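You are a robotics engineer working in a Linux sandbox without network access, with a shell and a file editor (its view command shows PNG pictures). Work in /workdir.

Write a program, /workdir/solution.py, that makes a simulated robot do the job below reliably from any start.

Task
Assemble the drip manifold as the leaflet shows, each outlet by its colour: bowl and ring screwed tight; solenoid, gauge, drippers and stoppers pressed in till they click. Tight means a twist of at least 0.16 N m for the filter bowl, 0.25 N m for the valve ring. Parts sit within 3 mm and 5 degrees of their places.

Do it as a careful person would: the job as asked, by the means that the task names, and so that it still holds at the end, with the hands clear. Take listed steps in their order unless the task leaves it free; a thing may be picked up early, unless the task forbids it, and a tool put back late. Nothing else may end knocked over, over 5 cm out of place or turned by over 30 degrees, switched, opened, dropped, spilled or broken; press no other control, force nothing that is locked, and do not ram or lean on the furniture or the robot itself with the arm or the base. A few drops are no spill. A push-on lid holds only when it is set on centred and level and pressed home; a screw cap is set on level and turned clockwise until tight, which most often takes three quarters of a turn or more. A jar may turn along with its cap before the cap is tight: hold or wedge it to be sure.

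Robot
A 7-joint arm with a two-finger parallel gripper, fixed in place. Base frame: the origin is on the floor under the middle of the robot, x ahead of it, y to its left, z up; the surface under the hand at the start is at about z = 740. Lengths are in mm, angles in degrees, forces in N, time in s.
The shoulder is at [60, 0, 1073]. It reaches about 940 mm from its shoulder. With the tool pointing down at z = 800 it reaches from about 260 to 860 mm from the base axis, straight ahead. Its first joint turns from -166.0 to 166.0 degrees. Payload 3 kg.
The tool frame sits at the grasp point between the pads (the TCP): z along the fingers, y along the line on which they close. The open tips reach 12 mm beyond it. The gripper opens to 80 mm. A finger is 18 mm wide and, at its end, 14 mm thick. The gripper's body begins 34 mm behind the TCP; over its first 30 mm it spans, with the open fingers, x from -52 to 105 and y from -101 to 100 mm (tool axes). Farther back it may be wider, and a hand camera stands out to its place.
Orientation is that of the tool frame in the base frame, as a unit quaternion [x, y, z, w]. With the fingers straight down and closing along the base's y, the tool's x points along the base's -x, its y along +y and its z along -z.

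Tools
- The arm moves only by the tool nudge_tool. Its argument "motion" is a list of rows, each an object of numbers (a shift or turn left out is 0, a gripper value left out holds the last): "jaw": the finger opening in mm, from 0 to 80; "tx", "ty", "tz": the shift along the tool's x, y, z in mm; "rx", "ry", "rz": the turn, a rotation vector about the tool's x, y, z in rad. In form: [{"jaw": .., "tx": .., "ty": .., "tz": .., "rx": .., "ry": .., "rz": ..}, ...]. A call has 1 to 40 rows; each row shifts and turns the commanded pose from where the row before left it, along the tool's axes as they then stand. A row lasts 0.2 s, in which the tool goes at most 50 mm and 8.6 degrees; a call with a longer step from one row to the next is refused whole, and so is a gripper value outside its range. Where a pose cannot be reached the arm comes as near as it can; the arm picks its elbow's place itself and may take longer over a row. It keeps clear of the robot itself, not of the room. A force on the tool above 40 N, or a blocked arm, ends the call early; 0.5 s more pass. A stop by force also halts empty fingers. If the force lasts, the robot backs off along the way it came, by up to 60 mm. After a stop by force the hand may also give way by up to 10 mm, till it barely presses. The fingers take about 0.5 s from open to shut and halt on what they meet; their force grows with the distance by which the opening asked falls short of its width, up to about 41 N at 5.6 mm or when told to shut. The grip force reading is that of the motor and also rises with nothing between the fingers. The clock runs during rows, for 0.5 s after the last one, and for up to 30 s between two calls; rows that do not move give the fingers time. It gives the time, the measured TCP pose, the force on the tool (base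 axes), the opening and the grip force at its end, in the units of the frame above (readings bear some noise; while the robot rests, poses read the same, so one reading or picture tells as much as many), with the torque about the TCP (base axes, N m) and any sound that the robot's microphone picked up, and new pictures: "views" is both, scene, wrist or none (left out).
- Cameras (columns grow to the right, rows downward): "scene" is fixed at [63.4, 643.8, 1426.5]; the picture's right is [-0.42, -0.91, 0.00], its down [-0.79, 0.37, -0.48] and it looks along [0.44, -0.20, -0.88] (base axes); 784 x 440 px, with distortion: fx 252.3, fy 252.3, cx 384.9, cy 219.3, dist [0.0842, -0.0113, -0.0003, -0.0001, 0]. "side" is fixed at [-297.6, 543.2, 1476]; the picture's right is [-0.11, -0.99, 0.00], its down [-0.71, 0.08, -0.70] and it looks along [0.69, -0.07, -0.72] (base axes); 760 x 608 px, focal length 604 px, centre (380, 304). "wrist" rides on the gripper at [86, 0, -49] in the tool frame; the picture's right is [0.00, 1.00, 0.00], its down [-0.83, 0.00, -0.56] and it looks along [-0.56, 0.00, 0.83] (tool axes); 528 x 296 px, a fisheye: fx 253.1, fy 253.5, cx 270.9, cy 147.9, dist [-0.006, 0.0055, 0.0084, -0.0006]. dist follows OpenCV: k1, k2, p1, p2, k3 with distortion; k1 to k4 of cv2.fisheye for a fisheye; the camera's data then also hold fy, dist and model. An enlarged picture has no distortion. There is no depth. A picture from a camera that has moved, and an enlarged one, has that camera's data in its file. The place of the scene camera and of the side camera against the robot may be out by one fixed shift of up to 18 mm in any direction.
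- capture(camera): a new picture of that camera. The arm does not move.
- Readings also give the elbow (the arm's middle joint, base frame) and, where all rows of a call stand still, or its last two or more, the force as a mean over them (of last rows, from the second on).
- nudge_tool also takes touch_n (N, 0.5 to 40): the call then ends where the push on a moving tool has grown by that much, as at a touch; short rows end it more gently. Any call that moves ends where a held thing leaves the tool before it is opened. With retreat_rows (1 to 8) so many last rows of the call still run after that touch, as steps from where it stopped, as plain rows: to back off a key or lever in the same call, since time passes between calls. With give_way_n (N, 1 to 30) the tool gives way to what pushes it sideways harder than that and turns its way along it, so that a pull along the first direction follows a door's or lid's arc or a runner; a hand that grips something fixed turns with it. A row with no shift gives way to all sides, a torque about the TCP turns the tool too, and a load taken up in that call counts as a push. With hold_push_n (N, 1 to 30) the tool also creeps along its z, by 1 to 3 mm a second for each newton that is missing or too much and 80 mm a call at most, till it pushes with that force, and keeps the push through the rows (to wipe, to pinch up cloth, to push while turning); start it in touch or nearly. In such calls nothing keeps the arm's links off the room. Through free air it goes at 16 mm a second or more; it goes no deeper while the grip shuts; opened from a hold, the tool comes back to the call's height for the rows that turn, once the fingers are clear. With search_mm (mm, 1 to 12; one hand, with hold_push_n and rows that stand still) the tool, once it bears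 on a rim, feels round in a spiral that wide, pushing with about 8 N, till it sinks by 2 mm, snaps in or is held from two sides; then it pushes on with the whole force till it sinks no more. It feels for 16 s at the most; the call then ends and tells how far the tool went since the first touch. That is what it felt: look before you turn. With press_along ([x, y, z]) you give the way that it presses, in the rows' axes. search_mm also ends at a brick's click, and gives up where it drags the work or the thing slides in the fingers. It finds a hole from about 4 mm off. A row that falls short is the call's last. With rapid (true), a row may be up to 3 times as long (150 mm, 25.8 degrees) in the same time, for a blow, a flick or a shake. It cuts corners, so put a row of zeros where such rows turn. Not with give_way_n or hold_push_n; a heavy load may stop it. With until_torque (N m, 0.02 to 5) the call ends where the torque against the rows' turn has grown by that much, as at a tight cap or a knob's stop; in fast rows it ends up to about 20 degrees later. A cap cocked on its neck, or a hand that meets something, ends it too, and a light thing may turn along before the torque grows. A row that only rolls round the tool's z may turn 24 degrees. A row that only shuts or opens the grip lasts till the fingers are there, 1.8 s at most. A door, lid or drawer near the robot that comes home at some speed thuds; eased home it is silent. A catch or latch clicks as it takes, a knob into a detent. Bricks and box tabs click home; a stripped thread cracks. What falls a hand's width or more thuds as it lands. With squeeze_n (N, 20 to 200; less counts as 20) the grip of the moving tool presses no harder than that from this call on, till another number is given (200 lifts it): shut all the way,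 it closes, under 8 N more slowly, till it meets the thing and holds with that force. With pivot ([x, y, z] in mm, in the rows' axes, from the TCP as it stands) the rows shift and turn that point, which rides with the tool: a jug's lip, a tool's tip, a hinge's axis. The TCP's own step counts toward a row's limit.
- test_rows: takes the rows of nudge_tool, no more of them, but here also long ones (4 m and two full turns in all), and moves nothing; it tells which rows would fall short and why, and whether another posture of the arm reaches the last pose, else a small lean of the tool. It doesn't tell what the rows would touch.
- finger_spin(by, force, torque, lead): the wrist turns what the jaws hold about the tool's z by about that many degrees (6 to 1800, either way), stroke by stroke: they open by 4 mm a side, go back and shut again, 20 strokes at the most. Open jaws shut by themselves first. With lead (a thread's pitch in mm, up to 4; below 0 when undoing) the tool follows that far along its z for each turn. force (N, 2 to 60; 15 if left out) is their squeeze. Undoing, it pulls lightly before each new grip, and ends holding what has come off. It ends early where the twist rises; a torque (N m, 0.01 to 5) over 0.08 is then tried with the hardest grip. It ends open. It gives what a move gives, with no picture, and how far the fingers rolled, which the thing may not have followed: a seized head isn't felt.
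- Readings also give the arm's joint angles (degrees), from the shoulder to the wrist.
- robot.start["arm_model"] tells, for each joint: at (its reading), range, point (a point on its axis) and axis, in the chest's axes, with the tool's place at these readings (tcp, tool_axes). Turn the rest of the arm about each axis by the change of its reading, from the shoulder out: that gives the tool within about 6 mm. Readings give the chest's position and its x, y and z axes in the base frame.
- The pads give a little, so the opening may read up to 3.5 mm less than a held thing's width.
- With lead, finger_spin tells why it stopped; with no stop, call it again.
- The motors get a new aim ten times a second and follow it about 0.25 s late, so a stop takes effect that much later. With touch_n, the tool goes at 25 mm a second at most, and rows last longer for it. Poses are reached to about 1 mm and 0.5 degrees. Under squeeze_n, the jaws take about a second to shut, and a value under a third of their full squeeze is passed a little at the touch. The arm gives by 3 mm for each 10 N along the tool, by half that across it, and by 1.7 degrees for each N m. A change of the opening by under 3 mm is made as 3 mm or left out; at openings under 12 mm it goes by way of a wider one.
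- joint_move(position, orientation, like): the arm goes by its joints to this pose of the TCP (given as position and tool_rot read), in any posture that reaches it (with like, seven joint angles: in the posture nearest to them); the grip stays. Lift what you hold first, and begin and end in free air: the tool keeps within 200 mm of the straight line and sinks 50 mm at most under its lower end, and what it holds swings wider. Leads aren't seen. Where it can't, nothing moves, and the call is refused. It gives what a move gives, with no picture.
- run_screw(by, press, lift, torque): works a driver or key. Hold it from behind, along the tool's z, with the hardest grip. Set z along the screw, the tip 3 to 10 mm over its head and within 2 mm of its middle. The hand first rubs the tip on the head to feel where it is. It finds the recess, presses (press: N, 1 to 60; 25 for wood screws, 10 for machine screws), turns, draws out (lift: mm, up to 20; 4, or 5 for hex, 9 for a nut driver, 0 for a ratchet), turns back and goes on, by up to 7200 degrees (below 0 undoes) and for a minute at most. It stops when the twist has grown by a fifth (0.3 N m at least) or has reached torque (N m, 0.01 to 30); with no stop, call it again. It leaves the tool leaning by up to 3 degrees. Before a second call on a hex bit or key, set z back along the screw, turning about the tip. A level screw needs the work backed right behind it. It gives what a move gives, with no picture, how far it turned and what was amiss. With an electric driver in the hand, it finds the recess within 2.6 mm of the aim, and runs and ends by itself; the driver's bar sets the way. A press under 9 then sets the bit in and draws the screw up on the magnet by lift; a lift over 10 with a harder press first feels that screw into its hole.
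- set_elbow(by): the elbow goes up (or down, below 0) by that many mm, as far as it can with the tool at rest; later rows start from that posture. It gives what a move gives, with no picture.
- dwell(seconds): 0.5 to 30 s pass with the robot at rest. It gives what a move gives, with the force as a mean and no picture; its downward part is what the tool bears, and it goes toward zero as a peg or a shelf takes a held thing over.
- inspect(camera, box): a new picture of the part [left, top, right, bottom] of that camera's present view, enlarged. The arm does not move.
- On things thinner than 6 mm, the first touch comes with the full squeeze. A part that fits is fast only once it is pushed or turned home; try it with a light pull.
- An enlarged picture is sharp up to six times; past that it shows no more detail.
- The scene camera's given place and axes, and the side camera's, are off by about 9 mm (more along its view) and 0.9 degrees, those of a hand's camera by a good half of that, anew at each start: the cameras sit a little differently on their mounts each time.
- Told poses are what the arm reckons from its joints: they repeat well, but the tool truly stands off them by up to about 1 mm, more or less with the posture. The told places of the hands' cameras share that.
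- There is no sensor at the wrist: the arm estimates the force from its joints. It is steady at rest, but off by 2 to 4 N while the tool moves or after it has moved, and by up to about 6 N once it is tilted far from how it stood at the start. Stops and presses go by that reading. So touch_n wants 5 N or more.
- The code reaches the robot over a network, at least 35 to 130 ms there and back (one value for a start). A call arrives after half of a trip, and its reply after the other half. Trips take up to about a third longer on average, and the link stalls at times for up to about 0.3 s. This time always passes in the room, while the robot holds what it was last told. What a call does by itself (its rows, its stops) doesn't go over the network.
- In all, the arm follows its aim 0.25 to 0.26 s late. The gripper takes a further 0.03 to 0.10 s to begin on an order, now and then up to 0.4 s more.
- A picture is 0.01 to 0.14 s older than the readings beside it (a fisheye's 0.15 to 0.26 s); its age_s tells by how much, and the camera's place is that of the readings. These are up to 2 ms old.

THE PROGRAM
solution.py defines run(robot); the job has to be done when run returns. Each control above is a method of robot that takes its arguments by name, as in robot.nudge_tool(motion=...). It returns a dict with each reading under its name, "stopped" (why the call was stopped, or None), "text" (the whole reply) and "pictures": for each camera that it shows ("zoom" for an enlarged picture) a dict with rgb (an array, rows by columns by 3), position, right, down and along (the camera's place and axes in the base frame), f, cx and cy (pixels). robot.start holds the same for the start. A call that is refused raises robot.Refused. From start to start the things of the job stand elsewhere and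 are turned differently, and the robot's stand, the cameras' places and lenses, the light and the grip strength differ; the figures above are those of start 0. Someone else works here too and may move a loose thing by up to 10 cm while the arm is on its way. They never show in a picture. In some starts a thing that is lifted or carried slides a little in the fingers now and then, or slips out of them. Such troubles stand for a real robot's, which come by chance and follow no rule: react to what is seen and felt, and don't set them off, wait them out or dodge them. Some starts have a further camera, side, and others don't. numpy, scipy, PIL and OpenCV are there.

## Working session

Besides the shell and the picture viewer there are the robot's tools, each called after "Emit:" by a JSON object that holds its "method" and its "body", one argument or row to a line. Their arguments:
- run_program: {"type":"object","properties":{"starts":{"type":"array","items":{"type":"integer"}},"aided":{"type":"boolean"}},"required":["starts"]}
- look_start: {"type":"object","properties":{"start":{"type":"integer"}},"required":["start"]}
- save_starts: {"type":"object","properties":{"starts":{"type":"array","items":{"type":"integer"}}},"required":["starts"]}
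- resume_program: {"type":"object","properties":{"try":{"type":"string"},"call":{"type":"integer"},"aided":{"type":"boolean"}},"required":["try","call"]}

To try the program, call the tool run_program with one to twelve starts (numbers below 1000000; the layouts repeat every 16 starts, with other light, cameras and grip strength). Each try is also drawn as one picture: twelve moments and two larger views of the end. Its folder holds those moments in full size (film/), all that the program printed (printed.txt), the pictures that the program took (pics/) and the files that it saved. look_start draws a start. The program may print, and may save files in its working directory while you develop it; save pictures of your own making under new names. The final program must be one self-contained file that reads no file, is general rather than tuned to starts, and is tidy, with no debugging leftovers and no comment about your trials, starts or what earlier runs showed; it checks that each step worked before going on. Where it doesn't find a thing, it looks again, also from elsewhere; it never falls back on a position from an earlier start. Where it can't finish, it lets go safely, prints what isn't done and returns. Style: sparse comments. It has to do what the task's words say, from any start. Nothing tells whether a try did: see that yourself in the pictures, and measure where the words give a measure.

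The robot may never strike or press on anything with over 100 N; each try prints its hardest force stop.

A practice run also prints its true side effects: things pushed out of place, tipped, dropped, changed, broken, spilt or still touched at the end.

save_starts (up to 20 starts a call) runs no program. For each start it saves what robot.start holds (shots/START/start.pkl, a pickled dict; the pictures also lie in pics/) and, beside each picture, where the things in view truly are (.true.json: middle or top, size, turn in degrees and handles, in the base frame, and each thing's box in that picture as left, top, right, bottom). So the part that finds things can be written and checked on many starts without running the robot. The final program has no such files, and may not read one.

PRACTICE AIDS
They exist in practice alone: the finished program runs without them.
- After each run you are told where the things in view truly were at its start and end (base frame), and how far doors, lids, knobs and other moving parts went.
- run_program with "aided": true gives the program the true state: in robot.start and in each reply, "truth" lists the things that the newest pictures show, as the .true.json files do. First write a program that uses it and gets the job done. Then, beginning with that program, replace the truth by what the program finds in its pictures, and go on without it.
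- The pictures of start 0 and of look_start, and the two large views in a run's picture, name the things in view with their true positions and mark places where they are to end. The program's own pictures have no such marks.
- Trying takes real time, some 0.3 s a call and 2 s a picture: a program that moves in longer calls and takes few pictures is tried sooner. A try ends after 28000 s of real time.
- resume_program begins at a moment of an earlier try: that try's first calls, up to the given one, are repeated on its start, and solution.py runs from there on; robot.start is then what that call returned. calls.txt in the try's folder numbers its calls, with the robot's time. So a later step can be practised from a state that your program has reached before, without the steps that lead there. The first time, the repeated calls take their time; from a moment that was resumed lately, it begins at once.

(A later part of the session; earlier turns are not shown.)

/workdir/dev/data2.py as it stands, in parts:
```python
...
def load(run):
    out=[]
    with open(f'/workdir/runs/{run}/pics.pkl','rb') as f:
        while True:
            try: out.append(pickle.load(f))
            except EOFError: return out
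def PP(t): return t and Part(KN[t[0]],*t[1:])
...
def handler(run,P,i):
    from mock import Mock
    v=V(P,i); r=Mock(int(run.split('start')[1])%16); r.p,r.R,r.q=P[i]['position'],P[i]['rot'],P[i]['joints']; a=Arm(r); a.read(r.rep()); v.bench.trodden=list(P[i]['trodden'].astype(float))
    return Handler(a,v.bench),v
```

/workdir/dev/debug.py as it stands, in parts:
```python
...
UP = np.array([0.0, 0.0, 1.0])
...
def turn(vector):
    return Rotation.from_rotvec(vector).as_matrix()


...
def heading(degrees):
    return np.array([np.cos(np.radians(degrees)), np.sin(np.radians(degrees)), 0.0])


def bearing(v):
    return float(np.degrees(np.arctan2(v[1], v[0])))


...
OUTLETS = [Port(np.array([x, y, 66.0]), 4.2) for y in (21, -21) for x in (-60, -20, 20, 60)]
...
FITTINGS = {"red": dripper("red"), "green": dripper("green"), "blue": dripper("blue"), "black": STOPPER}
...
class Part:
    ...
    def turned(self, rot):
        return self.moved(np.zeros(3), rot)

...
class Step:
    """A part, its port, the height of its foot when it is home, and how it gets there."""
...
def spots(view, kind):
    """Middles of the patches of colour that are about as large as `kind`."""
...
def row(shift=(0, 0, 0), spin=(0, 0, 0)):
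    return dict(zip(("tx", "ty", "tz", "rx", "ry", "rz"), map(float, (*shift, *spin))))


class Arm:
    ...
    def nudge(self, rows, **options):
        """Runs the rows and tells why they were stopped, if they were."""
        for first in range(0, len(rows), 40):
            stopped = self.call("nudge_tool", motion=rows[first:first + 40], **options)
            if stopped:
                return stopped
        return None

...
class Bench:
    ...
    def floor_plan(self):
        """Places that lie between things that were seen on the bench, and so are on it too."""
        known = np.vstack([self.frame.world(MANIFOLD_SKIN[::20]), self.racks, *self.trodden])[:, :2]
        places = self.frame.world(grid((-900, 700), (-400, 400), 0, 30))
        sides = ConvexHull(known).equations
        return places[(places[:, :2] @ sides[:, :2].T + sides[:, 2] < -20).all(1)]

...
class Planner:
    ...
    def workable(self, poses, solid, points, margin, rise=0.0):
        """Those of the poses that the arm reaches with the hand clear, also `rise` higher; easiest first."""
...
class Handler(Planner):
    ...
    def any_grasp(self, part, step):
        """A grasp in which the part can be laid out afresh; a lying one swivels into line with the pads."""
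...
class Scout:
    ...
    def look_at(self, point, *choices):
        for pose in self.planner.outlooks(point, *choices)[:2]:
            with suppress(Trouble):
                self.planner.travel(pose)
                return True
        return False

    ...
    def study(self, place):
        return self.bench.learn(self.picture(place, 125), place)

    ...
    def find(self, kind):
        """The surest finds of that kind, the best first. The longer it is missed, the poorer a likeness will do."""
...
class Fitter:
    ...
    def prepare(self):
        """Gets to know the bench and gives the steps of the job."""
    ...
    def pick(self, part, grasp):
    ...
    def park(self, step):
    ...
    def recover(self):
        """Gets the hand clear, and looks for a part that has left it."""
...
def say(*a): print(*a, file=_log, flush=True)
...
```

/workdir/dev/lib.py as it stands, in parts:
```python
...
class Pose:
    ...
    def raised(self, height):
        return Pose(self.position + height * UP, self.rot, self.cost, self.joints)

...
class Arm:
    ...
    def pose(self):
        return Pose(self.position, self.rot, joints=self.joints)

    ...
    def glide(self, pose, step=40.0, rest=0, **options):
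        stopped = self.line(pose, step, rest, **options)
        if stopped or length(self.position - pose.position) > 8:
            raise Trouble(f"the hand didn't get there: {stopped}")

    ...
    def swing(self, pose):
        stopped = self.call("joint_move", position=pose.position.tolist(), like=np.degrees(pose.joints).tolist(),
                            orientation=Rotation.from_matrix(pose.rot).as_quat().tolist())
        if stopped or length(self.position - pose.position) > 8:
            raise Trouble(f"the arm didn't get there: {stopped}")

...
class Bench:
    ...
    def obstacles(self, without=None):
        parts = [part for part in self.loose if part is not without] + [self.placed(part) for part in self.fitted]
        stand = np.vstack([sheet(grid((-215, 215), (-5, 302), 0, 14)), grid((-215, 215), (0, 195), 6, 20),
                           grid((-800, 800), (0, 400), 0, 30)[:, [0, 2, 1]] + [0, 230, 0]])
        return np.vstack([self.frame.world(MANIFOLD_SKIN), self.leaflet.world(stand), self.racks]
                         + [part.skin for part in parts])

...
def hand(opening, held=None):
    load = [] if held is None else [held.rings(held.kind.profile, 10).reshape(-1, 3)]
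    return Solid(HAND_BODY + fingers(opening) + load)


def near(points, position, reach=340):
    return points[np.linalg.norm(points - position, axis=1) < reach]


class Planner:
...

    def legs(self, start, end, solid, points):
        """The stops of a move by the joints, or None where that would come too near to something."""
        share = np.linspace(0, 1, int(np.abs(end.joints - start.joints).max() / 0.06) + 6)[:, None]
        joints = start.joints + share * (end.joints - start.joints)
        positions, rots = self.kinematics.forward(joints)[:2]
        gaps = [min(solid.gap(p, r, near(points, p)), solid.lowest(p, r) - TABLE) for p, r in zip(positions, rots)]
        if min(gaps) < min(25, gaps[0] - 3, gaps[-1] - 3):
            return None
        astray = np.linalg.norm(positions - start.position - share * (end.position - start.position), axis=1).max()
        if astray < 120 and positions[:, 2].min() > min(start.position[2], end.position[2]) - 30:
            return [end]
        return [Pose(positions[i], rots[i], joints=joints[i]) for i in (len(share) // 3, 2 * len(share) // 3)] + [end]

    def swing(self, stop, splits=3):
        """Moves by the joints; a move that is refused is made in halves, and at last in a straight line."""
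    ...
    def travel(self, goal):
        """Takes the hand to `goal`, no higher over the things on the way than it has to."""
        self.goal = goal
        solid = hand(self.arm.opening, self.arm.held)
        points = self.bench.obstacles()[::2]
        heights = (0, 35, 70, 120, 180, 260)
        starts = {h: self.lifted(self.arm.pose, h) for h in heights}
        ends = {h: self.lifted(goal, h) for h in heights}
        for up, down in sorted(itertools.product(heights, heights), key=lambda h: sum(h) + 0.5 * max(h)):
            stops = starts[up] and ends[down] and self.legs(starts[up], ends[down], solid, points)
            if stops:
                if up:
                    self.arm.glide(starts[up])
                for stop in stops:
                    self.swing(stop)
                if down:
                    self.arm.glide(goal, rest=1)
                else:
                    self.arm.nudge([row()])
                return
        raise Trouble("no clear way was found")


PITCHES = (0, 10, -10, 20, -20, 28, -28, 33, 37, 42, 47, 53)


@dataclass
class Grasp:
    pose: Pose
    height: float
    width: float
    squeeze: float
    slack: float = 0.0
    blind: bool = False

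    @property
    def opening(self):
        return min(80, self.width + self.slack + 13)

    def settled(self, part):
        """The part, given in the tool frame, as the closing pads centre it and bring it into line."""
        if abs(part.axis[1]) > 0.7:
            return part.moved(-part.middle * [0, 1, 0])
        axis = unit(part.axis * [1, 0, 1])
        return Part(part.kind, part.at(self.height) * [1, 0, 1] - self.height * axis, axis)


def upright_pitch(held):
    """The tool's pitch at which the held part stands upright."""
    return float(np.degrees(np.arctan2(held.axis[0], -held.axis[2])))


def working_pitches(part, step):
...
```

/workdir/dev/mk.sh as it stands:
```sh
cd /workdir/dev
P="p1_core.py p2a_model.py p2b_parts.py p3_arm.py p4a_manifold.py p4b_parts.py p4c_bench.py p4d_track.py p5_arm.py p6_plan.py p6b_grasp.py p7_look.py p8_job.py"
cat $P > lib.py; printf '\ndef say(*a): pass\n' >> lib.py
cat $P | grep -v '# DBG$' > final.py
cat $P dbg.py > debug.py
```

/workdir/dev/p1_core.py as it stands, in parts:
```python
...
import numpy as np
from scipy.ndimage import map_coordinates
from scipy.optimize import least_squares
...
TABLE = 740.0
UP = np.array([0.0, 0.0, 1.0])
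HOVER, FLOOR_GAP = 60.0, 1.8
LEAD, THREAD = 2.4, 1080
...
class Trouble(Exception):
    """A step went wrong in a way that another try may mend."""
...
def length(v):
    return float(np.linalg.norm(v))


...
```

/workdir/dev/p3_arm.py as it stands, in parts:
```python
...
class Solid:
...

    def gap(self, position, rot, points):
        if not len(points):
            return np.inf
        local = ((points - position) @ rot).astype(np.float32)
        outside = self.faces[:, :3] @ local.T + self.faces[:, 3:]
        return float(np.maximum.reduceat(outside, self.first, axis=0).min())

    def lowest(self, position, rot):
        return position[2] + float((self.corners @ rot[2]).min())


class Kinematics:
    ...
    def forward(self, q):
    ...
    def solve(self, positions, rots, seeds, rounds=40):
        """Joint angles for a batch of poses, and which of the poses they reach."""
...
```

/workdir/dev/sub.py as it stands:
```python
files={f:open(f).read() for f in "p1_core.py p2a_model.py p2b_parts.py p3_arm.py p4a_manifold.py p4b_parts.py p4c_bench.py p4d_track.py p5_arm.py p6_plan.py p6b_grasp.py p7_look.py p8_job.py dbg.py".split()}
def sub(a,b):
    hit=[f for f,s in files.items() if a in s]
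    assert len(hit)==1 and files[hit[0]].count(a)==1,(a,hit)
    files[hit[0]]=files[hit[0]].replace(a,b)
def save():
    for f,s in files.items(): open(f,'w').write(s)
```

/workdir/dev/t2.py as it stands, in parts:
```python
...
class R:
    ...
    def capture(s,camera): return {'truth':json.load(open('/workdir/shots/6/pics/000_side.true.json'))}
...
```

```bash
cd /workdir/dev; mkdir -p old4; cp p*.py old4/; cat > ed3.py <<'EOF'
from sub import *
sub("from scipy.ndimage import map_coordinates", "from scipy.ndimage import map_coordinates, maximum_filter1d")
sub('''    def gap(self, position, rot, points):
        if not len(points):
            return np.inf
        local = ((points - position) @ rot).astype(np.float32)
        outside = self.faces[:, :3] @ local.T + self.faces[:, 3:]
        return float(np.maximum.reduceat(outside, self.first, axis=0).min())
''', '''    def outside(self, position, rot, points):
        return self.faces[:, :3] @ ((points - position) @ rot).astype(np.float32).T + self.faces[:, 3:]

    def gap(self, position, rot, points):
        return float(np.maximum.reduceat(self.outside(position, rot, points), self.first).min(initial=np.inf))

    def ceiling(self, position, rot, points, margin):
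        """The least height at and above which it stays `margin` clear of the points."""
        slope = (self.faces[:, :3] @ rot[2])[:, None]
        under = slope < -1e-3
        rise = (self.outside(position, rot, points) - margin) / np.where(under, slope, np.maximum(slope, 1e-3))
        meets = np.maximum.reduceat(np.where(under, -np.inf, rise), self.first)
        clears = np.minimum.reduceat(np.where(under, rise, np.inf), self.first)
        return position[2] + clears[clears > meets].max(initial=-np.inf)
''')
sub('''    def legs(self, start, end, solid, points):''', '''    def legs(self, start, end, solid, points, margin=25):''')
sub("min(25, gaps[0] - 3, gaps[-1] - 3)", "min(margin, gaps[0] - 3, gaps[-1] - 3)")
sub('''        raise Trouble("no clear way was found")
''', '''        raise Trouble("no clear way was found")

    def low_way(self, goal):
        """Stops that follow the heights of the things on the way to `goal`, or None if the arm can't."""
        start, solid, points = self.arm.pose, hand(self.arm.opening, self.arm.held), self.bench.obstacles()[::2]
        shift, sweep = goal.position - start.position, goal.joints - start.joints
        share = np.linspace(0, 1, 4 * int(max(np.abs(sweep).max() / 0.45, length(shift[:2]) / 60)) + 5)[:, None]
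        positions, joints = start.position + share * shift, start.joints + share * sweep
        rots = self.kinematics.forward(joints)[1]
        heights = [max(solid.ceiling(p, r, near(points, p), 13), p[2] + TABLE + CARRY - solid.lowest(p, r))
                   for p, r in zip(positions, rots)]
        positions[:, 2] = maximum_filter1d(heights, 7)
        positions[0, 2] = max(positions[0, 2], start.position[2])
        positions[-1, 2] = max(positions[-1, 2], goal.position[2])
        joints, reached = self.kinematics.solve(positions[::4], rots[::4], joints[::4], 16)
        stops = [Pose(p, r, joints=q) for p, r, q in zip(positions[::4], rots[::4], joints)]
        if reached.all() and all(self.legs(a, b, solid, points, 7) == [b] for a, b in zip(stops, stops[1:])):
            return stops
        return None

    def carry(self, goal):
        """Takes the held part to `goal`, low over the bench, so that it won't bounce off it if it slips."""
        arm, stops = self.arm, self.low_way(goal)
        self.goal = goal
        if stops is None:
            arm.glide(arm.pose.raised(max(0, TABLE + HOVER - arm.pose.carry(arm.held).lowest)), 20)
            return self.travel(goal)
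        arm.glide(stops[0], 15)
        for stop in stops[1:]:
            self.swing(stop)
        arm.glide(goal, 15, rest=1)
''')
sub("HOVER, FLOOR_GAP = 60.0, 1.8", "HOVER, CARRY, FLOOR_GAP = 60.0, 26.0, 1.8")
save()
EOF
python3 ed3.py; sh mk.sh; cat > t30.py <<'EOF'
from data2 import *
import sys, time, glob, os
rows = []
for run in sorted(os.path.basename(d) for d in glob.glob('/workdir/runs/023_*'))[:int(sys.argv[1])]:
    P = load(run)
    for i, p in enumerate(P[:-1]):
        if 'grip' in p['why'] and P[i + 1]['held'] is not None and ('aim' in P[i + 1]['why'] or 'park' in P[i + 1]['why']):
            h, v = handler(run, P, i); q = P[i + 1]; a = h.arm
            a.held, a.opening = PP(q['held']), q['opening']; h.bench.loose = [PP(t) for t in q['loose']]
            goal = Pose(q['position'], q['rot'], joints=q['joints'])
            t = time.time(); stops = h.low_way(goal); t = time.time() - t
            f = h.bench.frame
            print(run[9:], i, a.held.kind.name[-7:], 'aim' if 'aim' in q['why'] else 'park', f.local(a.position)[:2].round(), '%.2f' % t, stops and [int(s.carry(a.held).lowest - TABLE) for s in stops], int(goal.carry(a.held).lowest - TABLE))
EOF
export OMP_NUM_THREADS=1 OPENBLAS_NUM_THREADS=1; python3 t30.py 4
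```

```text
138 51  screen aim [-385.   17.] 0.14 [25, 62, 82, 119] 119
138 59 er bowl aim [-444.  -71.] 0.15 [26, 33, 62, 113, 119] 119
138 65 aphragm aim [-300.  105.] 0.13 [53, 117, 117, 117] 117
138 71 spring aim [-373.  130.] 0.16 [26, 57, 113, 113, 118] 118
138 78 bonnet aim [-193. -140.] 0.13 [25, 80, 95, 118] 118
138 85 ve ring aim [-444. -167.] 0.19 [26, 26, 69, 116, 121, 121, 149] 149
138 93 olenoid aim [364.  58.] 0.38 [28, 38, 39, 51, 49, 80, 80, 79, 78, 112, 150] 150
138 101 gauge aim [393. -40.] 0.30 [26, 28, 29, 28, 51, 78, 78, 78, 78, 112] 112
138 107 dripper aim [   3. -190.] 0.36 [30, 53, 120, 120, 117, 102, 89, 115] 115
138 113 dripper aim [ -58. -211.] 0.30 [31, 91, 109, 121, 119, 89, 116] 116
138 118 dripper aim [  70. -185.] 0.26 [27, 94, 105, 108, 107, 85, 115] 115
138 125 stopper aim [ -48. -105.] 0.14 [31, 78, 95, 115] 115
138 131 dripper park [ 214. -197.] 0.18 [25, 25, 30, 30, 28, 25, 60] 60
138 138 dripper aim [  52. -135.] 0.29 [30, 55, 64, 69, 99, 96, 115] 115
138 145 dripper park [211. 139.] 0.18 [30, 47, 61, 67, 77, 77, 61] 61
138 152 dripper aim [  45. -135.] 0.44 [26, 49, 103, 102, 96, 96, 87, 82, 78, 115] 115
138 159 stopper aim [315.  -0.] 0.15 [32, 32, 27, 70, 85, 115] 115
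138 165 dripper park [260.  -7.] 0.05 [28, 28, 61] 61
138 174 dripper aim [345.  11.] 0.20 [32, 60, 70, 72, 69, 57, 86, 115] 115
139 51  screen aim [-584.   16.] 0.16 [26, 26, 44, 59, 62, 82, 119] 119
139 57 er bowl aim [-390.   15.] 0.12 [60, 74, 112, 119] 119
139 64 aphragm aim [-342.  126.] 0.14 [25, 40, 121, 121, 117] 117
139 72 spring aim [-353.  -75.] 0.15 [57, 67, 121, 121, 118] 118
139 78 bonnet aim [-239. -151.] 0.13 [26, 64, 94, 118] 118
139 85 ve ring aim [-510. -135.] 0.21 [26, 26, 69, 116, 121, 121, 150] 150
139 93 olenoid park [-94. -89.] 0.24 [26, 34, 68, 75, 79, 79, 60] 60
139 101 olenoid aim [-418. -100.] 0.32 [31, 87, 126, 153, 149, 127, 122, 149] 149
139 109 gauge aim [303. 163.] 0.31 [26, 26, 25, 25, 39, 66, 78, 78, 112] 112
139 114 dripper aim [  62. -203.] 0.32 [40, 96, 101, 107, 105, 90, 116] 116
139 121 dripper aim [423. -11.] 0.27 [30, 53, 66, 69, 69, 68, 63, 80, 79, 116] 116
139 129 dripper aim [ 217. -180.] 0.30 [30, 46, 66, 68, 76, 83, 82, 115] 115
139 136 stopper aim [151.  -4.] 0.10 [31, 78, 116] 116
139 142 dripper aim [ -42. -145.] 0.40 [27, 98, 104, 114, 114, 109, 95, 83, 115] 115
139 149 dripper park [ 142. -198.] 0.19 [25, 25, 25, 25, 25, 25, 60] 60
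139 156 dripper aim [  48. -135.] 0.30 [30, 73, 75, 75, 83, 87, 115] 115
139 162 stopper aim [   5. -208.] 0.26 [26, 29, 59, 92, 116] 116
139 169 dripper park [ 126. -105.] 0.46 [29, 29, 29, 29, 28, 48, 48, 47, 32, 60] 60
139 176 dripper aim [  46. -136.] 0.48 [70, 108, 116, 133, 133, 116, 87, 115] 115
140 52  screen aim [-373.  -11.] 0.08 [62, 82, 119] 119
140 59 er bowl aim [-139.  118.] 0.15 [42, 80, 112, 119] 119
140 66 aphragm aim [-224. -209.] 0.16 [31, 31, 58, 80, 118] 118
140 73 spring aim [-589. -141.] 0.28 [25, 26, 26, 26, 67, 113, 121, 121, 117] 117
140 85 bonnet aim [-463. -128.] 0.18 [25, 26, 66, 117, 121, 121, 121] 117
140 92 ve ring aim [-179. -135.] 0.12 [25, 100, 112, 150] 150
140 101 olenoid park [190.  65.] 0.32 [26, 26, 28, 34, 75, 75, 75, 64, 29, 59] 59
140 109 olenoid aim [  41. -139.] 0.35 [37, 67, 89, 91, 84, 103, 114, 149] 149
140 117 gauge aim [ 349. -159.] 0.30 [30, 31, 31, 31, 31, 61, 72, 78, 78, 111] 111
140 124 dripper aim [ 121. -209.] 0.31 [30, 59, 80, 81, 110, 108, 97, 115] 115
140 132 dripper park [216.   2.] 0.30 [29, 29, 30, 30, 30, 30, 29, 25, 25, 60] 60
140 149 dripper aim [  55. -114.] 0.31 [33, 70, 82, 96, 95, 91, 116] 116
140 158 dripper aim [ 184. -188.] 0.28 [25, 35, 80, 84, 85, 85, 84, 83, 115] 115
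140 166 stopper aim [301.   7.] 0.13 [26, 25, 25, 26, 78, 115] 115
140 172 dripper park [350. -73.] 0.13 [30, 30, 30, 30, 30, 30, 60] 60
140 178 dripper aim [  46. -166.] 0.31 [42, 61, 72, 93, 91, 86, 82, 115] 115
140 186 dripper park [ 11. 117.] 0.29 [54, 103, 103, 98, 74, 60] 60
140 192 dripper aim [  47. -169.] 0.29 [49, 73, 94, 101, 99, 82, 116] 116
140 198 stopper aim [ 264. -229.] 0.18 [25, 26, 31, 31, 70, 78, 115] 115
140 204 dripper aim [ -47. -222.] 0.38 [29, 47, 59, 60, 77, 82, 85, 116] 116
142 53  screen aim [-526.   61.] 0.15 [25, 26, 30, 62, 82, 119] 119
142 60 er bowl aim [-202. -206.] 0.15 [26, 26, 61, 112, 119] 119
142 68 aphragm aim [-625. -204.] 0.23 [26, 26, 26, 44, 44, 63, 74, 121, 121, 121] 117
142 74 spring aim [-389.    8.] 0.18 [54, 113, 121, 121, 118] 118
142 81 bonnet aim [-428. -146.] 0.18 [25, 65, 67, 121, 121, 121] 117
142 88 ve ring aim [-312. -208.] 0.19 [25, 26, 60, 106, 112, 150] 150
142 96 olenoid park [275.  16.] 0.33 [29, 29, 30, 74, 74, 74, 38, 61, 61, 33, 60] 60
142 104 olenoid aim [-284. -158.] 0.33 [27, 33, 99, 127, 122, 114, 150] 150
142 116 gauge aim [ 87. 160.] 0.27 [26, 26, 25, 77, 78, 111] 111
142 121 dripper aim [ -21. -163.] 0.38 [28, 42, 108, 114, 118, 116, 90, 115] 115
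142 128 dripper aim [  95. -208.] 0.29 [28, 41, 97, 107, 104, 90, 115] 115
142 137 dripper aim [309. 160.] 0.19 [29, 31, 32, 30, 60, 78, 116] 116
142 143 stopper aim [-173. -105.] 0.25 [25, 99, 99, 96, 95, 115] 115
142 151 dripper park [  6. 134.] 0.31 [28, 61, 109, 124, 124, 109, 109, 60] 60
142 158 dripper aim [-282. -165.] 0.35 [26, 28, 115, 138, 136, 128, 89, 115] 115
142 166 dripper aim [365. -53.] 0.25 [37, 48, 68, 71, 69, 86, 85, 115] 115
142 178 stopper aim [347.  83.] 0.18 [30, 31, 31, 31, 83, 90, 115] 115
142 183 dripper park [  50. -103.] 0.23 [26, 45, 45, 26, 60] 60
142 190 dripper aim [  50. -165.] 0.36 [30, 66, 79, 87, 86, 85, 115] 115
```

```bash
cd /workdir/dev; python3 - <<'EOF'
import json, glob
d = json.load(open(glob.glob('/workdir/shots/3/pics/*scene.true.json')[0]))
d = d['things'] if isinstance(d, dict) else d
for t in d:
    if 'dripper' not in t['name'] or 'red' in t['name']: print({k: v for k, v in t.items() if k not in ('box',)})
EOF
cat > x_drop.py <<'EOF'


def run(robot):
    f = Fitter(robot); steps = f.prepare(); arm, bench, pl = f.arm, f.bench, f.planner
    rng = np.random.default_rng(1)
    def truth(kind):
        t = robot.capture(camera='scene')['truth']; t = t['things'] if isinstance(t, dict) else t
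        t2 = robot.capture(camera='wrist')['truth']; t2 = t2['things'] if isinstance(t2, dict) else t2
        return [np.array(x['centre']) for x in t + t2 if x['name'] == kind.name]
    kinds = [FITTINGS[c] for c in ('red', 'green', 'blue')]
    n = 0
    while n < 56 and kinds and _time.process_time() < 900:
        kind = kinds[0]; step = Step(kind, OUTLETS[0], 55, 'press')
        try:
            try: parts = f.scout.find(kind)
            except Hopeless: kinds.pop(0); continue
            part = min(parts, key=lambda p: length(p.middle - arm.position))
            g = pl.any_grasp(part, step)
            if g is None: kinds.append(kinds.pop(0)); n += 1; continue
            others = [p.middle for p in parts if p is not part]
            f.pick(part, g)
            ob = bench.obstacles(); spots = bench.floor_plan(); loc = bench.frame.local(spots)
            room = cKDTree(ob[:, :2]).query(spots[:, :2])[0]
            spot = spots[np.argmax(room - 1000 * (np.abs(loc[:, 1] + 20) > 60) - 1000 * (np.linalg.norm(spots[:, :2], axis=1) > 680))]
            h = [26, 50, 80, 120][n % 4]; v = [0, 100][n // 4 % 2]
            rot = turn(np.radians(bearing(spot) + 180 - bearing(arm.rot[:, 0])) * UP) @ arm.rot @ turn([rng.uniform(-.15, .15), rng.uniform(-.1, .1) if h < 30 else rng.uniform(-.5, .7), 0])
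            held = arm.held.turned(rot)
            pos = spot * [1, 1, 0] + (TABLE + h - held.lowest) * UP
            poses = pl.workable([Pose(pos, rot)], hand(arm.opening), ob, 2, 10)
            n += 1
            if poses:
                pl.travel(poses[0].raised(40)); arm.glide(poses[0])
            way = heading(rng.uniform(0, 360)) * v * 0.2
            arm.nudge([row(-3 * way @ arm.rot / 3)] * 3)
            arm.nudge([row(way @ arm.rot)] * 3 + [row(way @ arm.rot) | {'jaw': 60}] + [row(way @ arm.rot)] * 1)
            at = pos + 0.5 * way
            arm.held = None
            arm.glide(arm.pose.raised(80)); robot.dwell(seconds=2)
            T = [t for t in truth(kind) if all(length((t - o)[:2]) > 8 for o in others)]
            d = min(T, key=lambda t: length(t - at)) if T else None
            say('DROP h', h, 'v', v, 'tilt %.0f' % held.tilt, 'room %.0f' % room.max(), 'went', None if d is None else round(length((d - at)[:2])), None if d is None else d[2], bool(poses))
            if d is not None and d[2] > 700:
                f.scout.look_at(d, (220, 260)); f.scout.study(d)
        except Trouble as e:
            say('TROUBLE', e); n += 0.0
            with suppress(Trouble): f.recover()
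            if arm.held:
                with suppress(Trouble): f.park(step)
EOF
cat debug.py x_drop.py > ../solution.py
```

```text
{'name': 'filter screen', 'centre': [381.0, 286.0, 775.0], 'size': [24.0, 24.0, 70.0], 'yaw': -74.0, 'tilt': 0, 'foot_top_z': [740.0, 810.0]}
{'name': 'valve diaphragm', 'centre': [384.0, 546.0, 749.0], 'size': [40.0, 40.0, 18.0], 'yaw': -105.0, 'tilt': 0, 'foot_top_z': [740.0, 758.0]}
{'name': 'diaphragm spring', 'centre': [340.0, 434.0, 749.0], 'size': [18.0, 18.0, 18.0], 'yaw': -73.0, 'tilt': 0, 'foot_top_z': [740.0, 758.0]}
{'name': 'valve bonnet', 'centre': [438.0, 466.0, 756.0], 'size': [49.0, 48.0, 32.0], 'yaw': -110.0, 'tilt': 0, 'foot_top_z': [740.0, 772.0]}
{'name': 'filter bowl', 'centre': [547.0, 444.0, 763.0], 'size': [44.0, 44.0, 47.0], 'yaw': 108.0, 'tilt': 0, 'foot_top_z': [740.0, 787.0]}
{'name': 'valve ring', 'centre': [423.0, 194.0, 749.0], 'size': [60.0, 59.0, 18.0], 'yaw': 90.0, 'tilt': 0, 'foot_top_z': [740.0, 758.0]}
{'name': 'valve solenoid', 'centre': [698.0, -283.0, 753.0], 'size': [27.0, 27.0, 50.0], 'yaw': -41.0, 'tilt': 90, 'foot_top_z': [740.0, 767.0]}
{'name': 'pressure gauge', 'centre': [671.0, -379.0, 758.0], 'size': [40.0, 40.0, 36.0], 'yaw': -12.0, 'tilt': 0, 'foot_top_z': [740.0, 775.0]}
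{'name': 'red dripper', 'centre': [661.0, -139.0, 750.0], 'size': [20.0, 20.0, 36.0], 'yaw': 69.0, 'tilt': 90, 'foot_top_z': [740.0, 760.0]}
{'name': 'black outlet stopper', 'centre': [456.0, 63.0, 752.0], 'size': [20.0, 20.0, 24.0], 'yaw': -56.0, 'tilt': 0, 'foot_top_z': [740.0, 763.0]}
{'name': 'red dripper', 'centre': [645.0, -37.0, 750.0], 'size': [20.0, 20.0, 36.0], 'yaw': 12.0, 'tilt': 90, 'foot_top_z': [738.0, 762.0]}
{'name': 'black outlet stopper', 'centre': [455.0, -352.0, 752.0], 'size': [20.0, 20.0, 24.0], 'yaw': -111.0, 'tilt': 0, 'foot_top_z': [740.0, 763.0]}
```

Emit:
{"method": "run_program", "body": {
  "starts": [3],
  "aided": true
}}

```text
start 3: the program crashed; ended at 170 s after 197 calls; force stops 0; side effects: drip outlet0 is still touched; picture: runs/027_start3/film.png
truly, at the start (base frame, mm): filter screen middle [381.0, 286.0, 775.0], turned -74.0 degrees; valve diaphragm middle [384.0, 546.0, 749.0], turned -105.0 degrees; diaphragm spring middle [340.0, 434.0, 749.0], turned -73.0 degrees; valve bonnet middle [438.0, 466.0, 756.0], turned -110.0 degrees; filter bowl middle [547.0, 444.0, 763.0], turned 108.0 degrees; valve ring middle [423.0, 194.0, 749.0], turned 90.0 degrees; valve solenoid middle [698.0, -283.0, 753.0], turned -41.0 degrees; pressure gauge middle [671.0, -379.0, 758.0], turned -12.0 degrees; red dripper middle [661.0, -139.0, 750.0], turned 69.0 degrees; blue dripper middle [378.0, -330.0, 750.0], turned 106.0 degrees; black outlet stopper middle [456.0, 63.0, 752.0], turned -56.0 degrees; green dripper middle [377.0, -112.0, 750.0], turned 10.0 degrees; green dripper middle [430.0, -107.0, 750.0], turned -99.0 degrees; red dripper middle [645.0, -37.0, 750.0], turned 12.0 degrees; blue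 dripper middle [340.0, -201.0, 750.0], turned -66.0 degrees; black outlet stopper middle [455.0, -352.0, 752.0], turned -111.0 degrees
truly, at the end (base frame, mm): filter screen middle [381.0, 286.0, 775.0], turned -74.0 degrees; valve diaphragm middle [384.0, 546.0, 749.0], turned -105.0 degrees; diaphragm spring middle [340.0, 434.0, 749.0], turned -73.0 degrees; valve bonnet middle [438.0, 466.0, 756.0], turned -110.0 degrees; filter bowl middle [547.0, 444.0, 763.0], turned 108.0 degrees; valve ring middle [423.0, 194.0, 749.0], turned 90.0 degrees; valve solenoid middle [698.0, -283.0, 753.0], turned -41.0 degrees; pressure gauge middle [671.0, -379.0, 758.0], turned -12.0 degrees; red dripper middle [733.0, -203.0, 810.0], turned -70.0 degrees; blue dripper middle [378.0, -330.0, 750.0], turned 106.0 degrees; black outlet stopper middle [456.0, 63.0, 752.0], turned -56.0 degrees; green dripper middle [377.0, -112.0, 750.0], turned 10.0 degrees; green dripper middle [430.0, -107.0, 750.0], turned -99.0 degrees; red dripper middle [469.0, 381.0, 752.0], turned -59.0 degrees; blue dripper middle [340.0, -201.0, 750.0], turned -66.0 degrees; black outlet stopper middle [455.0, -352.0, 752.0], turned -111.0 degrees
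Traceback (most recent call last):
  File "solution.py", line 2283, in run
    h = [26, 50, 80, 120][n % 4]; v = [0, 100][n // 4 % 2]
        ~~~~~~~~~~~~~~~~~^^^^^^^
TypeError: list indices must be integers or slices, not float
```

```bash
cd /workdir/dev; grep -v learn ../runs/027_start3/log.txt | cut -c1-260 | head -30
```

```text
manifold (Frame(x=np.float64(543.8619295686601), y=np.float64(0.21694102938113247), yaw=270, z=740.0), 0.9363566040992737)
leaflet [-114.   193.3    1. ] 0.8716515302658081 ['green', 'red', 'blue', 'black', 'red', 'blue', 'black', 'green']
calibrated Frame(x=np.float64(549.4665302132939), y=np.float64(-10.81869614593226), yaw=np.float64(269.9371549248156), z=np.float64(739.8667380083064)) [-4.4  2.2 -6.   0.3 -0.3 -0.1] [1.  1.  1.1]
survey 16 t 54.5
 pick red dripper [26.9 95.4 10. ] tilt 90 pitch 10 cost 5.2 t 54.5
  seen [-0.   0.1 -0.1] 0.6
  in hand [-0.2 18.   5.5] w 34.8 56
DROP h 26 v 0 tilt 90 room 83 went 25 758.0 True
 pick red dripper [-376.4  -58.3   18. ] tilt 0 pitch 0 cost 0.2 t 82.8
  seen [ 0.1  0.3 -0.1] 0.1
  in hand [ 0.3 -0.  21.8] w 18.9 61
DROP h 50 v 0 tilt 11 room 83 went 11 750.0 True
 pick red dripper [-396.4  -84.8    9.9] tilt 89 pitch 0 cost 0.2 t 110.1
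  seen [ 0.3 -0.1 -0.1] 1.4
  in hand [18.7  0.   4. ] w 18.6 67
DROP h 80 v 0 tilt 90 room 83 went 8 752.0 True
 pick red dripper [129.4 111.1   9.9] tilt 90 pitch 20 cost 2.5 t 136.0
TROUBLE the red dripper isn't where it was
 pick red dripper [192.7 183.3  10. ] tilt 90 pitch 0 cost 0.5 t 155.0
  seen [ 0.2  0.4 -0.1] 0.7
  in hand [17.9  0.   3.1] w 18.6 90
```

```bash
cd /workdir/dev; sed -i 's/; n += 0.0//; s/\[26, 50, 80, 120\]\[n % 4\]/[26, 70, 120, 180][n % 4]/; s/n < 56/n < 48/' x_drop.py; cat debug.py x_drop.py > ../solution.py
```

```text
(no output)
```

Emit:
{"method": "run_program", "body": {
  "starts": [3],
  "aided": true
}}

```text
start 3: the program ran to its end; ended at 1908 s after 1808 calls; force stops 0; side effects: none; picture: runs/028_start3/film.png
truly, at the start (base frame, mm): filter screen middle [381.0, 286.0, 775.0], turned -74.0 degrees; valve diaphragm middle [384.0, 546.0, 749.0], turned -105.0 degrees; diaphragm spring middle [340.0, 434.0, 749.0], turned -73.0 degrees; valve bonnet middle [438.0, 466.0, 756.0], turned -110.0 degrees; filter bowl middle [547.0, 444.0, 763.0], turned 108.0 degrees; valve ring middle [423.0, 194.0, 749.0], turned 90.0 degrees; valve solenoid middle [698.0, -283.0, 753.0], turned -41.0 degrees; pressure gauge middle [671.0, -379.0, 758.0], turned -12.0 degrees; red dripper middle [661.0, -139.0, 750.0], turned 69.0 degrees; blue dripper middle [378.0, -330.0, 750.0], turned 106.0 degrees; black outlet stopper middle [456.0, 63.0, 752.0], turned -56.0 degrees; green dripper middle [377.0, -112.0, 750.0], turned 10.0 degrees; green dripper middle [430.0, -107.0, 750.0], turned -99.0 degrees; red dripper middle [645.0, -37.0, 750.0], turned 12.0 degrees; blue dripper middle [340.0, -201.0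, 750.0], turned -66.0 degrees; black outlet stopper middle [455.0, -352.0, 752.0], turned -111.0 degrees
truly, at the end (base frame, mm): filter screen middle [381.0, 286.0, 775.0], turned -74.0 degrees; valve diaphragm middle [384.0, 546.0, 749.0], turned -105.0 degrees; diaphragm spring middle [340.0, 434.0, 749.0], turned -73.0 degrees; valve bonnet middle [437.0, 474.0, 756.0], turned -108.0 degrees; filter bowl middle [556.0, 450.0, 763.0], turned 109.0 degrees; valve ring middle [423.0, 194.0, 749.0], turned 90.0 degrees; valve solenoid middle [698.0, -283.0, 753.0], turned -41.0 degrees; pressure gauge middle [671.0, -379.0, 758.0], turned -12.0 degrees; red dripper middle [661.0, -139.0, 750.0], turned 69.0 degrees; blue dripper middle [378.0, -330.0, 750.0], turned 106.0 degrees; black outlet stopper middle [456.0, 63.0, 752.0], turned -56.0 degrees; green dripper middle [526.0, 318.0, 750.0], turned 33.0 degrees; green dripper middle [458.0, 372.0, 750.0], turned 37.0 degrees; red dripper middle [584.0, 312.0, 750.0], turned 110.0 degrees; blue dripper middle [374.0, 322.0, 750.0], turned 37.0 degrees; black outlet stopper middle [455.0, -352.0, 752.0], turned -111.0 degrees
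```

```bash
cd /workdir/dev; grep "DROP\|TROUBLE" ../runs/028_start3/log.txt | cut -c1-160 | sort -k3,3n -k5,5n
```

```text
TROUBLE the green dripper isn't where it was
TROUBLE the green dripper isn't where it was
TROUBLE the green dripper isn't where it was
TROUBLE the green dripper isn't where it was
TROUBLE the green dripper isn't where it was
TROUBLE the green dripper isn't where it was
TROUBLE the green dripper isn't where it was
TROUBLE the green dripper isn't where it was
TROUBLE the green dripper isn't where it was
TROUBLE the green dripper isn't where it was
TROUBLE the green dripper isn't where it was
TROUBLE the green dripper isn't where it was
TROUBLE the green dripper isn't where it was
TROUBLE the green dripper isn't where it was
TROUBLE the green dripper isn't where it was
TROUBLE the green dripper isn't where it was
TROUBLE the green dripper isn't where it was
TROUBLE the green dripper isn't where it was
TROUBLE the green dripper isn't where it was
TROUBLE the green dripper isn't where it was
TROUBLE the green dripper isn't where it was
TROUBLE the green dripper isn't where it was
TROUBLE the green dripper isn't where it was
TROUBLE the green dripper isn't where it was
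TROUBLE the green dripper isn't where it was
TROUBLE the green dripper isn't where it was
TROUBLE the green dripper isn't where it was
TROUBLE the green dripper isn't where it was
TROUBLE the green dripper isn't where it was
TROUBLE the green dripper isn't where it was
TROUBLE the green dripper isn't where it was
TROUBLE the green dripper isn't where it was
TROUBLE the green dripper isn't where it was
TROUBLE the green dripper isn't where it was
TROUBLE the green dripper isn't where it was
TROUBLE the green dripper isn't where it was
DROP h 26 v 0 tilt 87 room 83 went 1 750.0 True
DROP h 26 v 0 tilt 89 room 105 went 1 750.0 True
DROP h 26 v 0 tilt 90 room 83 went 16 752.0 True
DROP h 26 v 0 tilt 93 room 105 went 40 750.0 True
DROP h 26 v 0 tilt 93 room 105 went 44 750.0 True
DROP h 26 v 100 tilt 86 room 105 went 77 750.0 True
DROP h 26 v 100 tilt 87 room 83 went 23 750.0 True
DROP h 26 v 100 tilt 92 room 105 went 9 750.0 True
DROP h 26 v 100 tilt 94 room 105 went 10 750.0 True
DROP h 26 v 100 tilt 94 room 105 went 112 750.0 True
DROP h 26 v 100 tilt 94 room 83 went 9 750.0 True
DROP h 70 v 0 tilt 100 room 105 went 32 750.0 True
DROP h 70 v 0 tilt 100 room 105 went 52 750.0 True
DROP h 70 v 0 tilt 107 room 83 went 131 750.0 True
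DROP h 70 v 0 tilt 62 room 105 went 10 750.0 True
DROP h 70 v 0 tilt 89 room 105 went 1 750.0 True
DROP h 70 v 0 tilt 97 room 83 went 19 750.0 True
DROP h 70 v 100 tilt 109 room 83 went 322 750.0 True
DROP h 70 v 100 tilt 62 room 105 went 23 750.0 True
DROP h 70 v 100 tilt 81 room 105 went 47 750.0 True
DROP h 70 v 100 tilt 82 room 83 went 135 750.0 True
DROP h 70 v 100 tilt 88 room 105 went 3 750.0 True
DROP h 70 v 100 tilt 95 room 105 went 74 750.0 True
DROP h 120 v 0 tilt 105 room 105 went 19 750.0 True
DROP h 120 v 0 tilt 108 room 105 went 84 750.0 True
DROP h 120 v 0 tilt 109 room 105 went 45 750.0 True
DROP h 120 v 0 tilt 74 room 105 went 73 750.0 True
DROP h 120 v 0 tilt 90 room 83 went 1 750.0 True
DROP h 120 v 100 tilt 105 room 105 went 77 750.0 True
DROP h 120 v 100 tilt 119 room 105 went 67 750.0 True
DROP h 120 v 100 tilt 74 room 105 went 85 750.0 True
DROP h 120 v 100 tilt 79 room 105 went 126 750.0 True
DROP h 120 v 100 tilt 79 room 83 went 163 750.0 True
DROP h 180 v 0 tilt 107 room 105 went 91 750.0 True
DROP h 180 v 0 tilt 110 room 83 went 66 750.0 True
DROP h 180 v 0 tilt 123 room 105 went 1 750.0 True
DROP h 180 v 0 tilt 66 room 83 went 105 752.0 True
DROP h 180 v 0 tilt 67 room 105 went 59 752.0 True
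DROP h 180 v 0 tilt 72 room 105 went 85 750.0 True
DROP h 180 v 100 tilt 100 room 105 went 101 750.0 True
DROP h 180 v 100 tilt 86 room 83 went 64 750.0 True
DROP h 180 v 100 tilt 87 room 105 went 12 750.0 True
DROP h 180 v 100 tilt 92 room 105 went 14 750.0 True
DROP h 180 v 100 tilt 95 room 105 went 6 750.0 True
```

```bash
cd /workdir/dev; grep -v "learn.*\[\]" ../runs/028_start3/log.txt | cut -c1-170 | grep -n "DROP\|TROUBLE\| pick" | cut -c1-120 | sed -n 1,75p
```

```text
30: pick red dripper [26.9 95.4 10. ] tilt 90 pitch 10 cost 5.2 t 54.2
35:DROP h 26 v 0 tilt 90 room 83 went 16 752.0 True
37: pick red dripper [-385.6  -88.    10. ] tilt 90 pitch 0 cost 0.2 t 84.5
41:DROP h 70 v 0 tilt 97 room 83 went 19 750.0 True
43: pick red dripper [-411.6  -82.3    9.9] tilt 89 pitch 0 cost 0.4 t 111.6
49:DROP h 120 v 0 tilt 90 room 83 went 1 750.0 True
51: pick red dripper [-395.6  -74.5    9.9] tilt 89 pitch 20 cost 3.8 t 136.3
56:DROP h 180 v 0 tilt 66 room 83 went 105 752.0 True
58: pick red dripper [-331.8 -158.6   10. ] tilt 90 pitch 10 cost 2.7 t 170.2
65:DROP h 26 v 100 tilt 87 room 83 went 23 750.0 True
67: pick red dripper [-414.   -98.8   10. ] tilt 91 pitch 0 cost 0.5 t 196.1
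71:DROP h 70 v 100 tilt 109 room 83 went 322 750.0 True
73: pick red dripper [-722.9  -98.8    9.9] tilt 89 pitch 10 cost 1.8 t 224.7
78:DROP h 120 v 100 tilt 79 room 83 went 163 750.0 True
80: pick red dripper [-312.2   72.2    9.9] tilt 91 pitch 0 cost 5.4 t 252.8
86:DROP h 180 v 100 tilt 86 room 83 went 64 750.0 True
88: pick red dripper [-331.1  -76.8    9.9] tilt 89 pitch 20 cost 3.1 t 285.5
92:DROP h 26 v 0 tilt 87 room 83 went 1 750.0 True
94: pick red dripper [-395.   -73.8   10. ] tilt 91 pitch -20 cost 4.2 t 310.9
99:DROP h 70 v 0 tilt 107 room 83 went 131 750.0 True
101: pick green dripper [  96.6 -119.7    9.9] tilt 90 pitch 0 cost 2.9 t 344.4
107:DROP h 180 v 0 tilt 110 room 83 went 66 750.0 True
109: pick green dripper [-438.5 -125.1    9.9] tilt 90 pitch 0 cost 6.7 t 374.6
114:DROP h 26 v 100 tilt 94 room 83 went 9 750.0 True
116: pick green dripper [-389.6  -57.1    9.9] tilt 90 pitch 20 cost 2.3 t 401.4
120:DROP h 70 v 100 tilt 82 room 83 went 135 750.0 True
122: pick green dripper [-330.  -201.1    9.9] tilt 91 pitch 0 cost 4.9 t 428.2
126:TROUBLE the green dripper isn't where it was
127: pick green dripper [-330. -201.   10.] tilt 91 pitch 0 cost 4.8 t 443.9
131:TROUBLE the green dripper isn't where it was
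132: pick green dripper [-330.1 -201.1   10. ] tilt 91 pitch 0 cost 4.8 t 459.5
135:TROUBLE the green dripper isn't where it was
136: pick green dripper [-330.4 -201.    10. ] tilt 91 pitch 0 cost 6.5 t 474.1
140:TROUBLE the green dripper isn't where it was
141: pick green dripper [-330.1 -201.1   10. ] tilt 91 pitch 0 cost 6.5 t 490.2
146:TROUBLE the green dripper isn't where it was
147: pick green dripper [-330.2 -201.    10. ] tilt 91 pitch 0 cost 6.6 t 506.6
153:TROUBLE the green dripper isn't where it was
154: pick green dripper [-330.3 -201.    10. ] tilt 91 pitch 0 cost 6.5 t 524.9
159:TROUBLE the green dripper isn't where it was
160: pick green dripper [-330.  -200.9   10. ] tilt 91 pitch 0 cost 6.5 t 540.8
164:TROUBLE the green dripper isn't where it was
165: pick green dripper [-330.2 -201.1   10. ] tilt 91 pitch 0 cost 6.5 t 556.5
169:TROUBLE the green dripper isn't where it was
170: pick green dripper [-330.3 -201.1   10. ] tilt 91 pitch 0 cost 6.5 t 572.9
174:TROUBLE the green dripper isn't where it was
175: pick green dripper [-330.2 -201.    10. ] tilt 91 pitch 0 cost 6.6 t 590.4
178:TROUBLE the green dripper isn't where it was
179: pick green dripper [-330.1 -200.9   10. ] tilt 91 pitch 0 cost 6.6 t 608.3
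183:TROUBLE the green dripper isn't where it was
184: pick green dripper [-330.1 -201.    10. ] tilt 91 pitch 0 cost 6.6 t 626.1
188:TROUBLE the green dripper isn't where it was
189: pick green dripper [-330.  -200.9   10. ] tilt 91 pitch 0 cost 6.6 t 644.5
192:TROUBLE the green dripper isn't where it was
193: pick green dripper [-329.9 -201.1   10. ] tilt 91 pitch 0 cost 6.5 t 662.4
197:TROUBLE the green dripper isn't where it was
198: pick green dripper [ 102.1 -173.6    9.9] tilt 89 pitch 0 cost 1.4 t 678.2
204:DROP h 120 v 100 tilt 74 room 105 went 85 750.0 True
206: pick green dripper [-421.5 -146.     9.9] tilt 90 pitch 0 cost 0.4 t 707.1
212:DROP h 180 v 100 tilt 100 room 105 went 101 750.0 True
214: pick green dripper [-372.1   31.6    9.9] tilt 90 pitch 0 cost 3.8 t 735.2
218:DROP h 26 v 0 tilt 89 room 105 went 1 750.0 True
220: pick green dripper [-396.3  -75.     9.9] tilt 91 pitch -10 cost 3.6 t 760.1
225:DROP h 70 v 0 tilt 62 room 105 went 10 750.0 True
227: pick green dripper [-391.2  -83.9    9.9] tilt 90 pitch 0 cost 1.2 t 787.0
233:DROP h 120 v 0 tilt 105 room 105 went 19 750.0 True
235: pick green dripper [-414.   -76.1    9.9] tilt 89 pitch 0 cost 0.4 t 812.1
240:DROP h 180 v 0 tilt 67 room 105 went 59 752.0 True
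242: pick green dripper [-329.9 -201.7    9.9] tilt 90 pitch 0 cost 6.6 t 837.8
247:TROUBLE the green dripper isn't where it was
248: pick green dripper [-330.2 -201.    10. ] tilt 91 pitch 0 cost 6.6 t 855.5
252:TROUBLE the green dripper isn't where it was
253: pick green dripper [-330.1 -201.    10. ] tilt 91 pitch 0 cost 6.6 t 875.0
257:TROUBLE the green dripper isn't where it was
258: pick green dripper [-330.1 -201.1   10. ] tilt 91 pitch 0 cost 6.7 t 894.7
```

```bash
cd /workdir/dev; grep -A22 -m1 "pick green dripper \[-330.  -201.1" ../runs/028_start3/log.txt | cut -c1-170; cat v3.py
```

```text
 pick green dripper [-330.  -201.1    9.9] tilt 91 pitch 0 cost 4.9 t 428.2
    learn [-345.    2.] [] 122
    learn [-330. -201.] [('filter screen', 0, 0.82), ('gauge', 180, 0.24), ('green dripper', 91, 0.08)] 123
    learn [-296. -169.] [('filter screen', 0, 0.72), ('filter screen', 0, 0.71), ('solenoid', 180, 0.34)] 125
    learn [-330. -200.] [('green dripper', 91, 0.88), ('green dripper', 90, 0.65)] 126
TROUBLE the green dripper isn't where it was
 pick green dripper [-330. -201.   10.] tilt 91 pitch 0 cost 4.8 t 443.9
    learn [-296. -169.] [('filter screen', 0, 0.8), ('filter screen', 0, 0.8), ('spring', 90, 0.41)] 129
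    learn [-347.    4.] [] 130
    learn [-330. -201.] [('filter screen', 0, 0.82), ('gauge', 180, 0.23), ('green dripper', 91, 0.1)] 131
    learn [-330. -200.] [('green dripper', 91, 0.82), ('green dripper', 90, 0.59)] 133
TROUBLE the green dripper isn't where it was
 pick green dripper [-330.1 -201.1   10. ] tilt 91 pitch 0 cost 4.8 t 459.5
    learn [-347.    4.] [] 136
    learn [-330. -201.] [('filter screen', 0, 0.82), ('gauge', 180, 0.29), ('green dripper', 91, 0.09)] 137
    learn [-330. -201.] [('green dripper', 91, 0.86), ('green dripper', 90, 0.64)] 139
TROUBLE the green dripper isn't where it was
 pick green dripper [-330.4 -201.    10. ] tilt 91 pitch 0 cost 6.5 t 474.1
    learn [-365.    0.] [] 142
    learn [-330. -201.] [('filter screen', 0, 0.83), ('gauge', 180, 0.31), ('green dripper', 91, 0.06)] 143
    learn [-297. -169.] [('filter screen', 0, 0.73), ('filter screen', 0, 0.72), ('solenoid', 180, 0.39)] 145
    learn [-330. -200.] [('green dripper', 91, 0.88), ('green dripper', 90, 0.61)] 146
TROUBLE the green dripper isn't where it was
from data2 import *
import sys
ims=[]
for a in sys.argv[1:]:
    r,ns=a.split(':'); P=load(r)
    for i in map(int,ns.split(',')):
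        v=V(P,i); v.bench.mask(v); p=v.bench.learn(v,v.point); im=draw(v,[p] if p else []); im[v.hidden>0]=im[v.hidden>0]//2+np.uint8([60,0,60]); cv2.drawMarker(im,tuple(map(int,v.project(v.point))),(255,255,255)); ims.append(im)
mont(ims,int(os.environ.get("C",6)),int(os.environ.get("S",220)))
```

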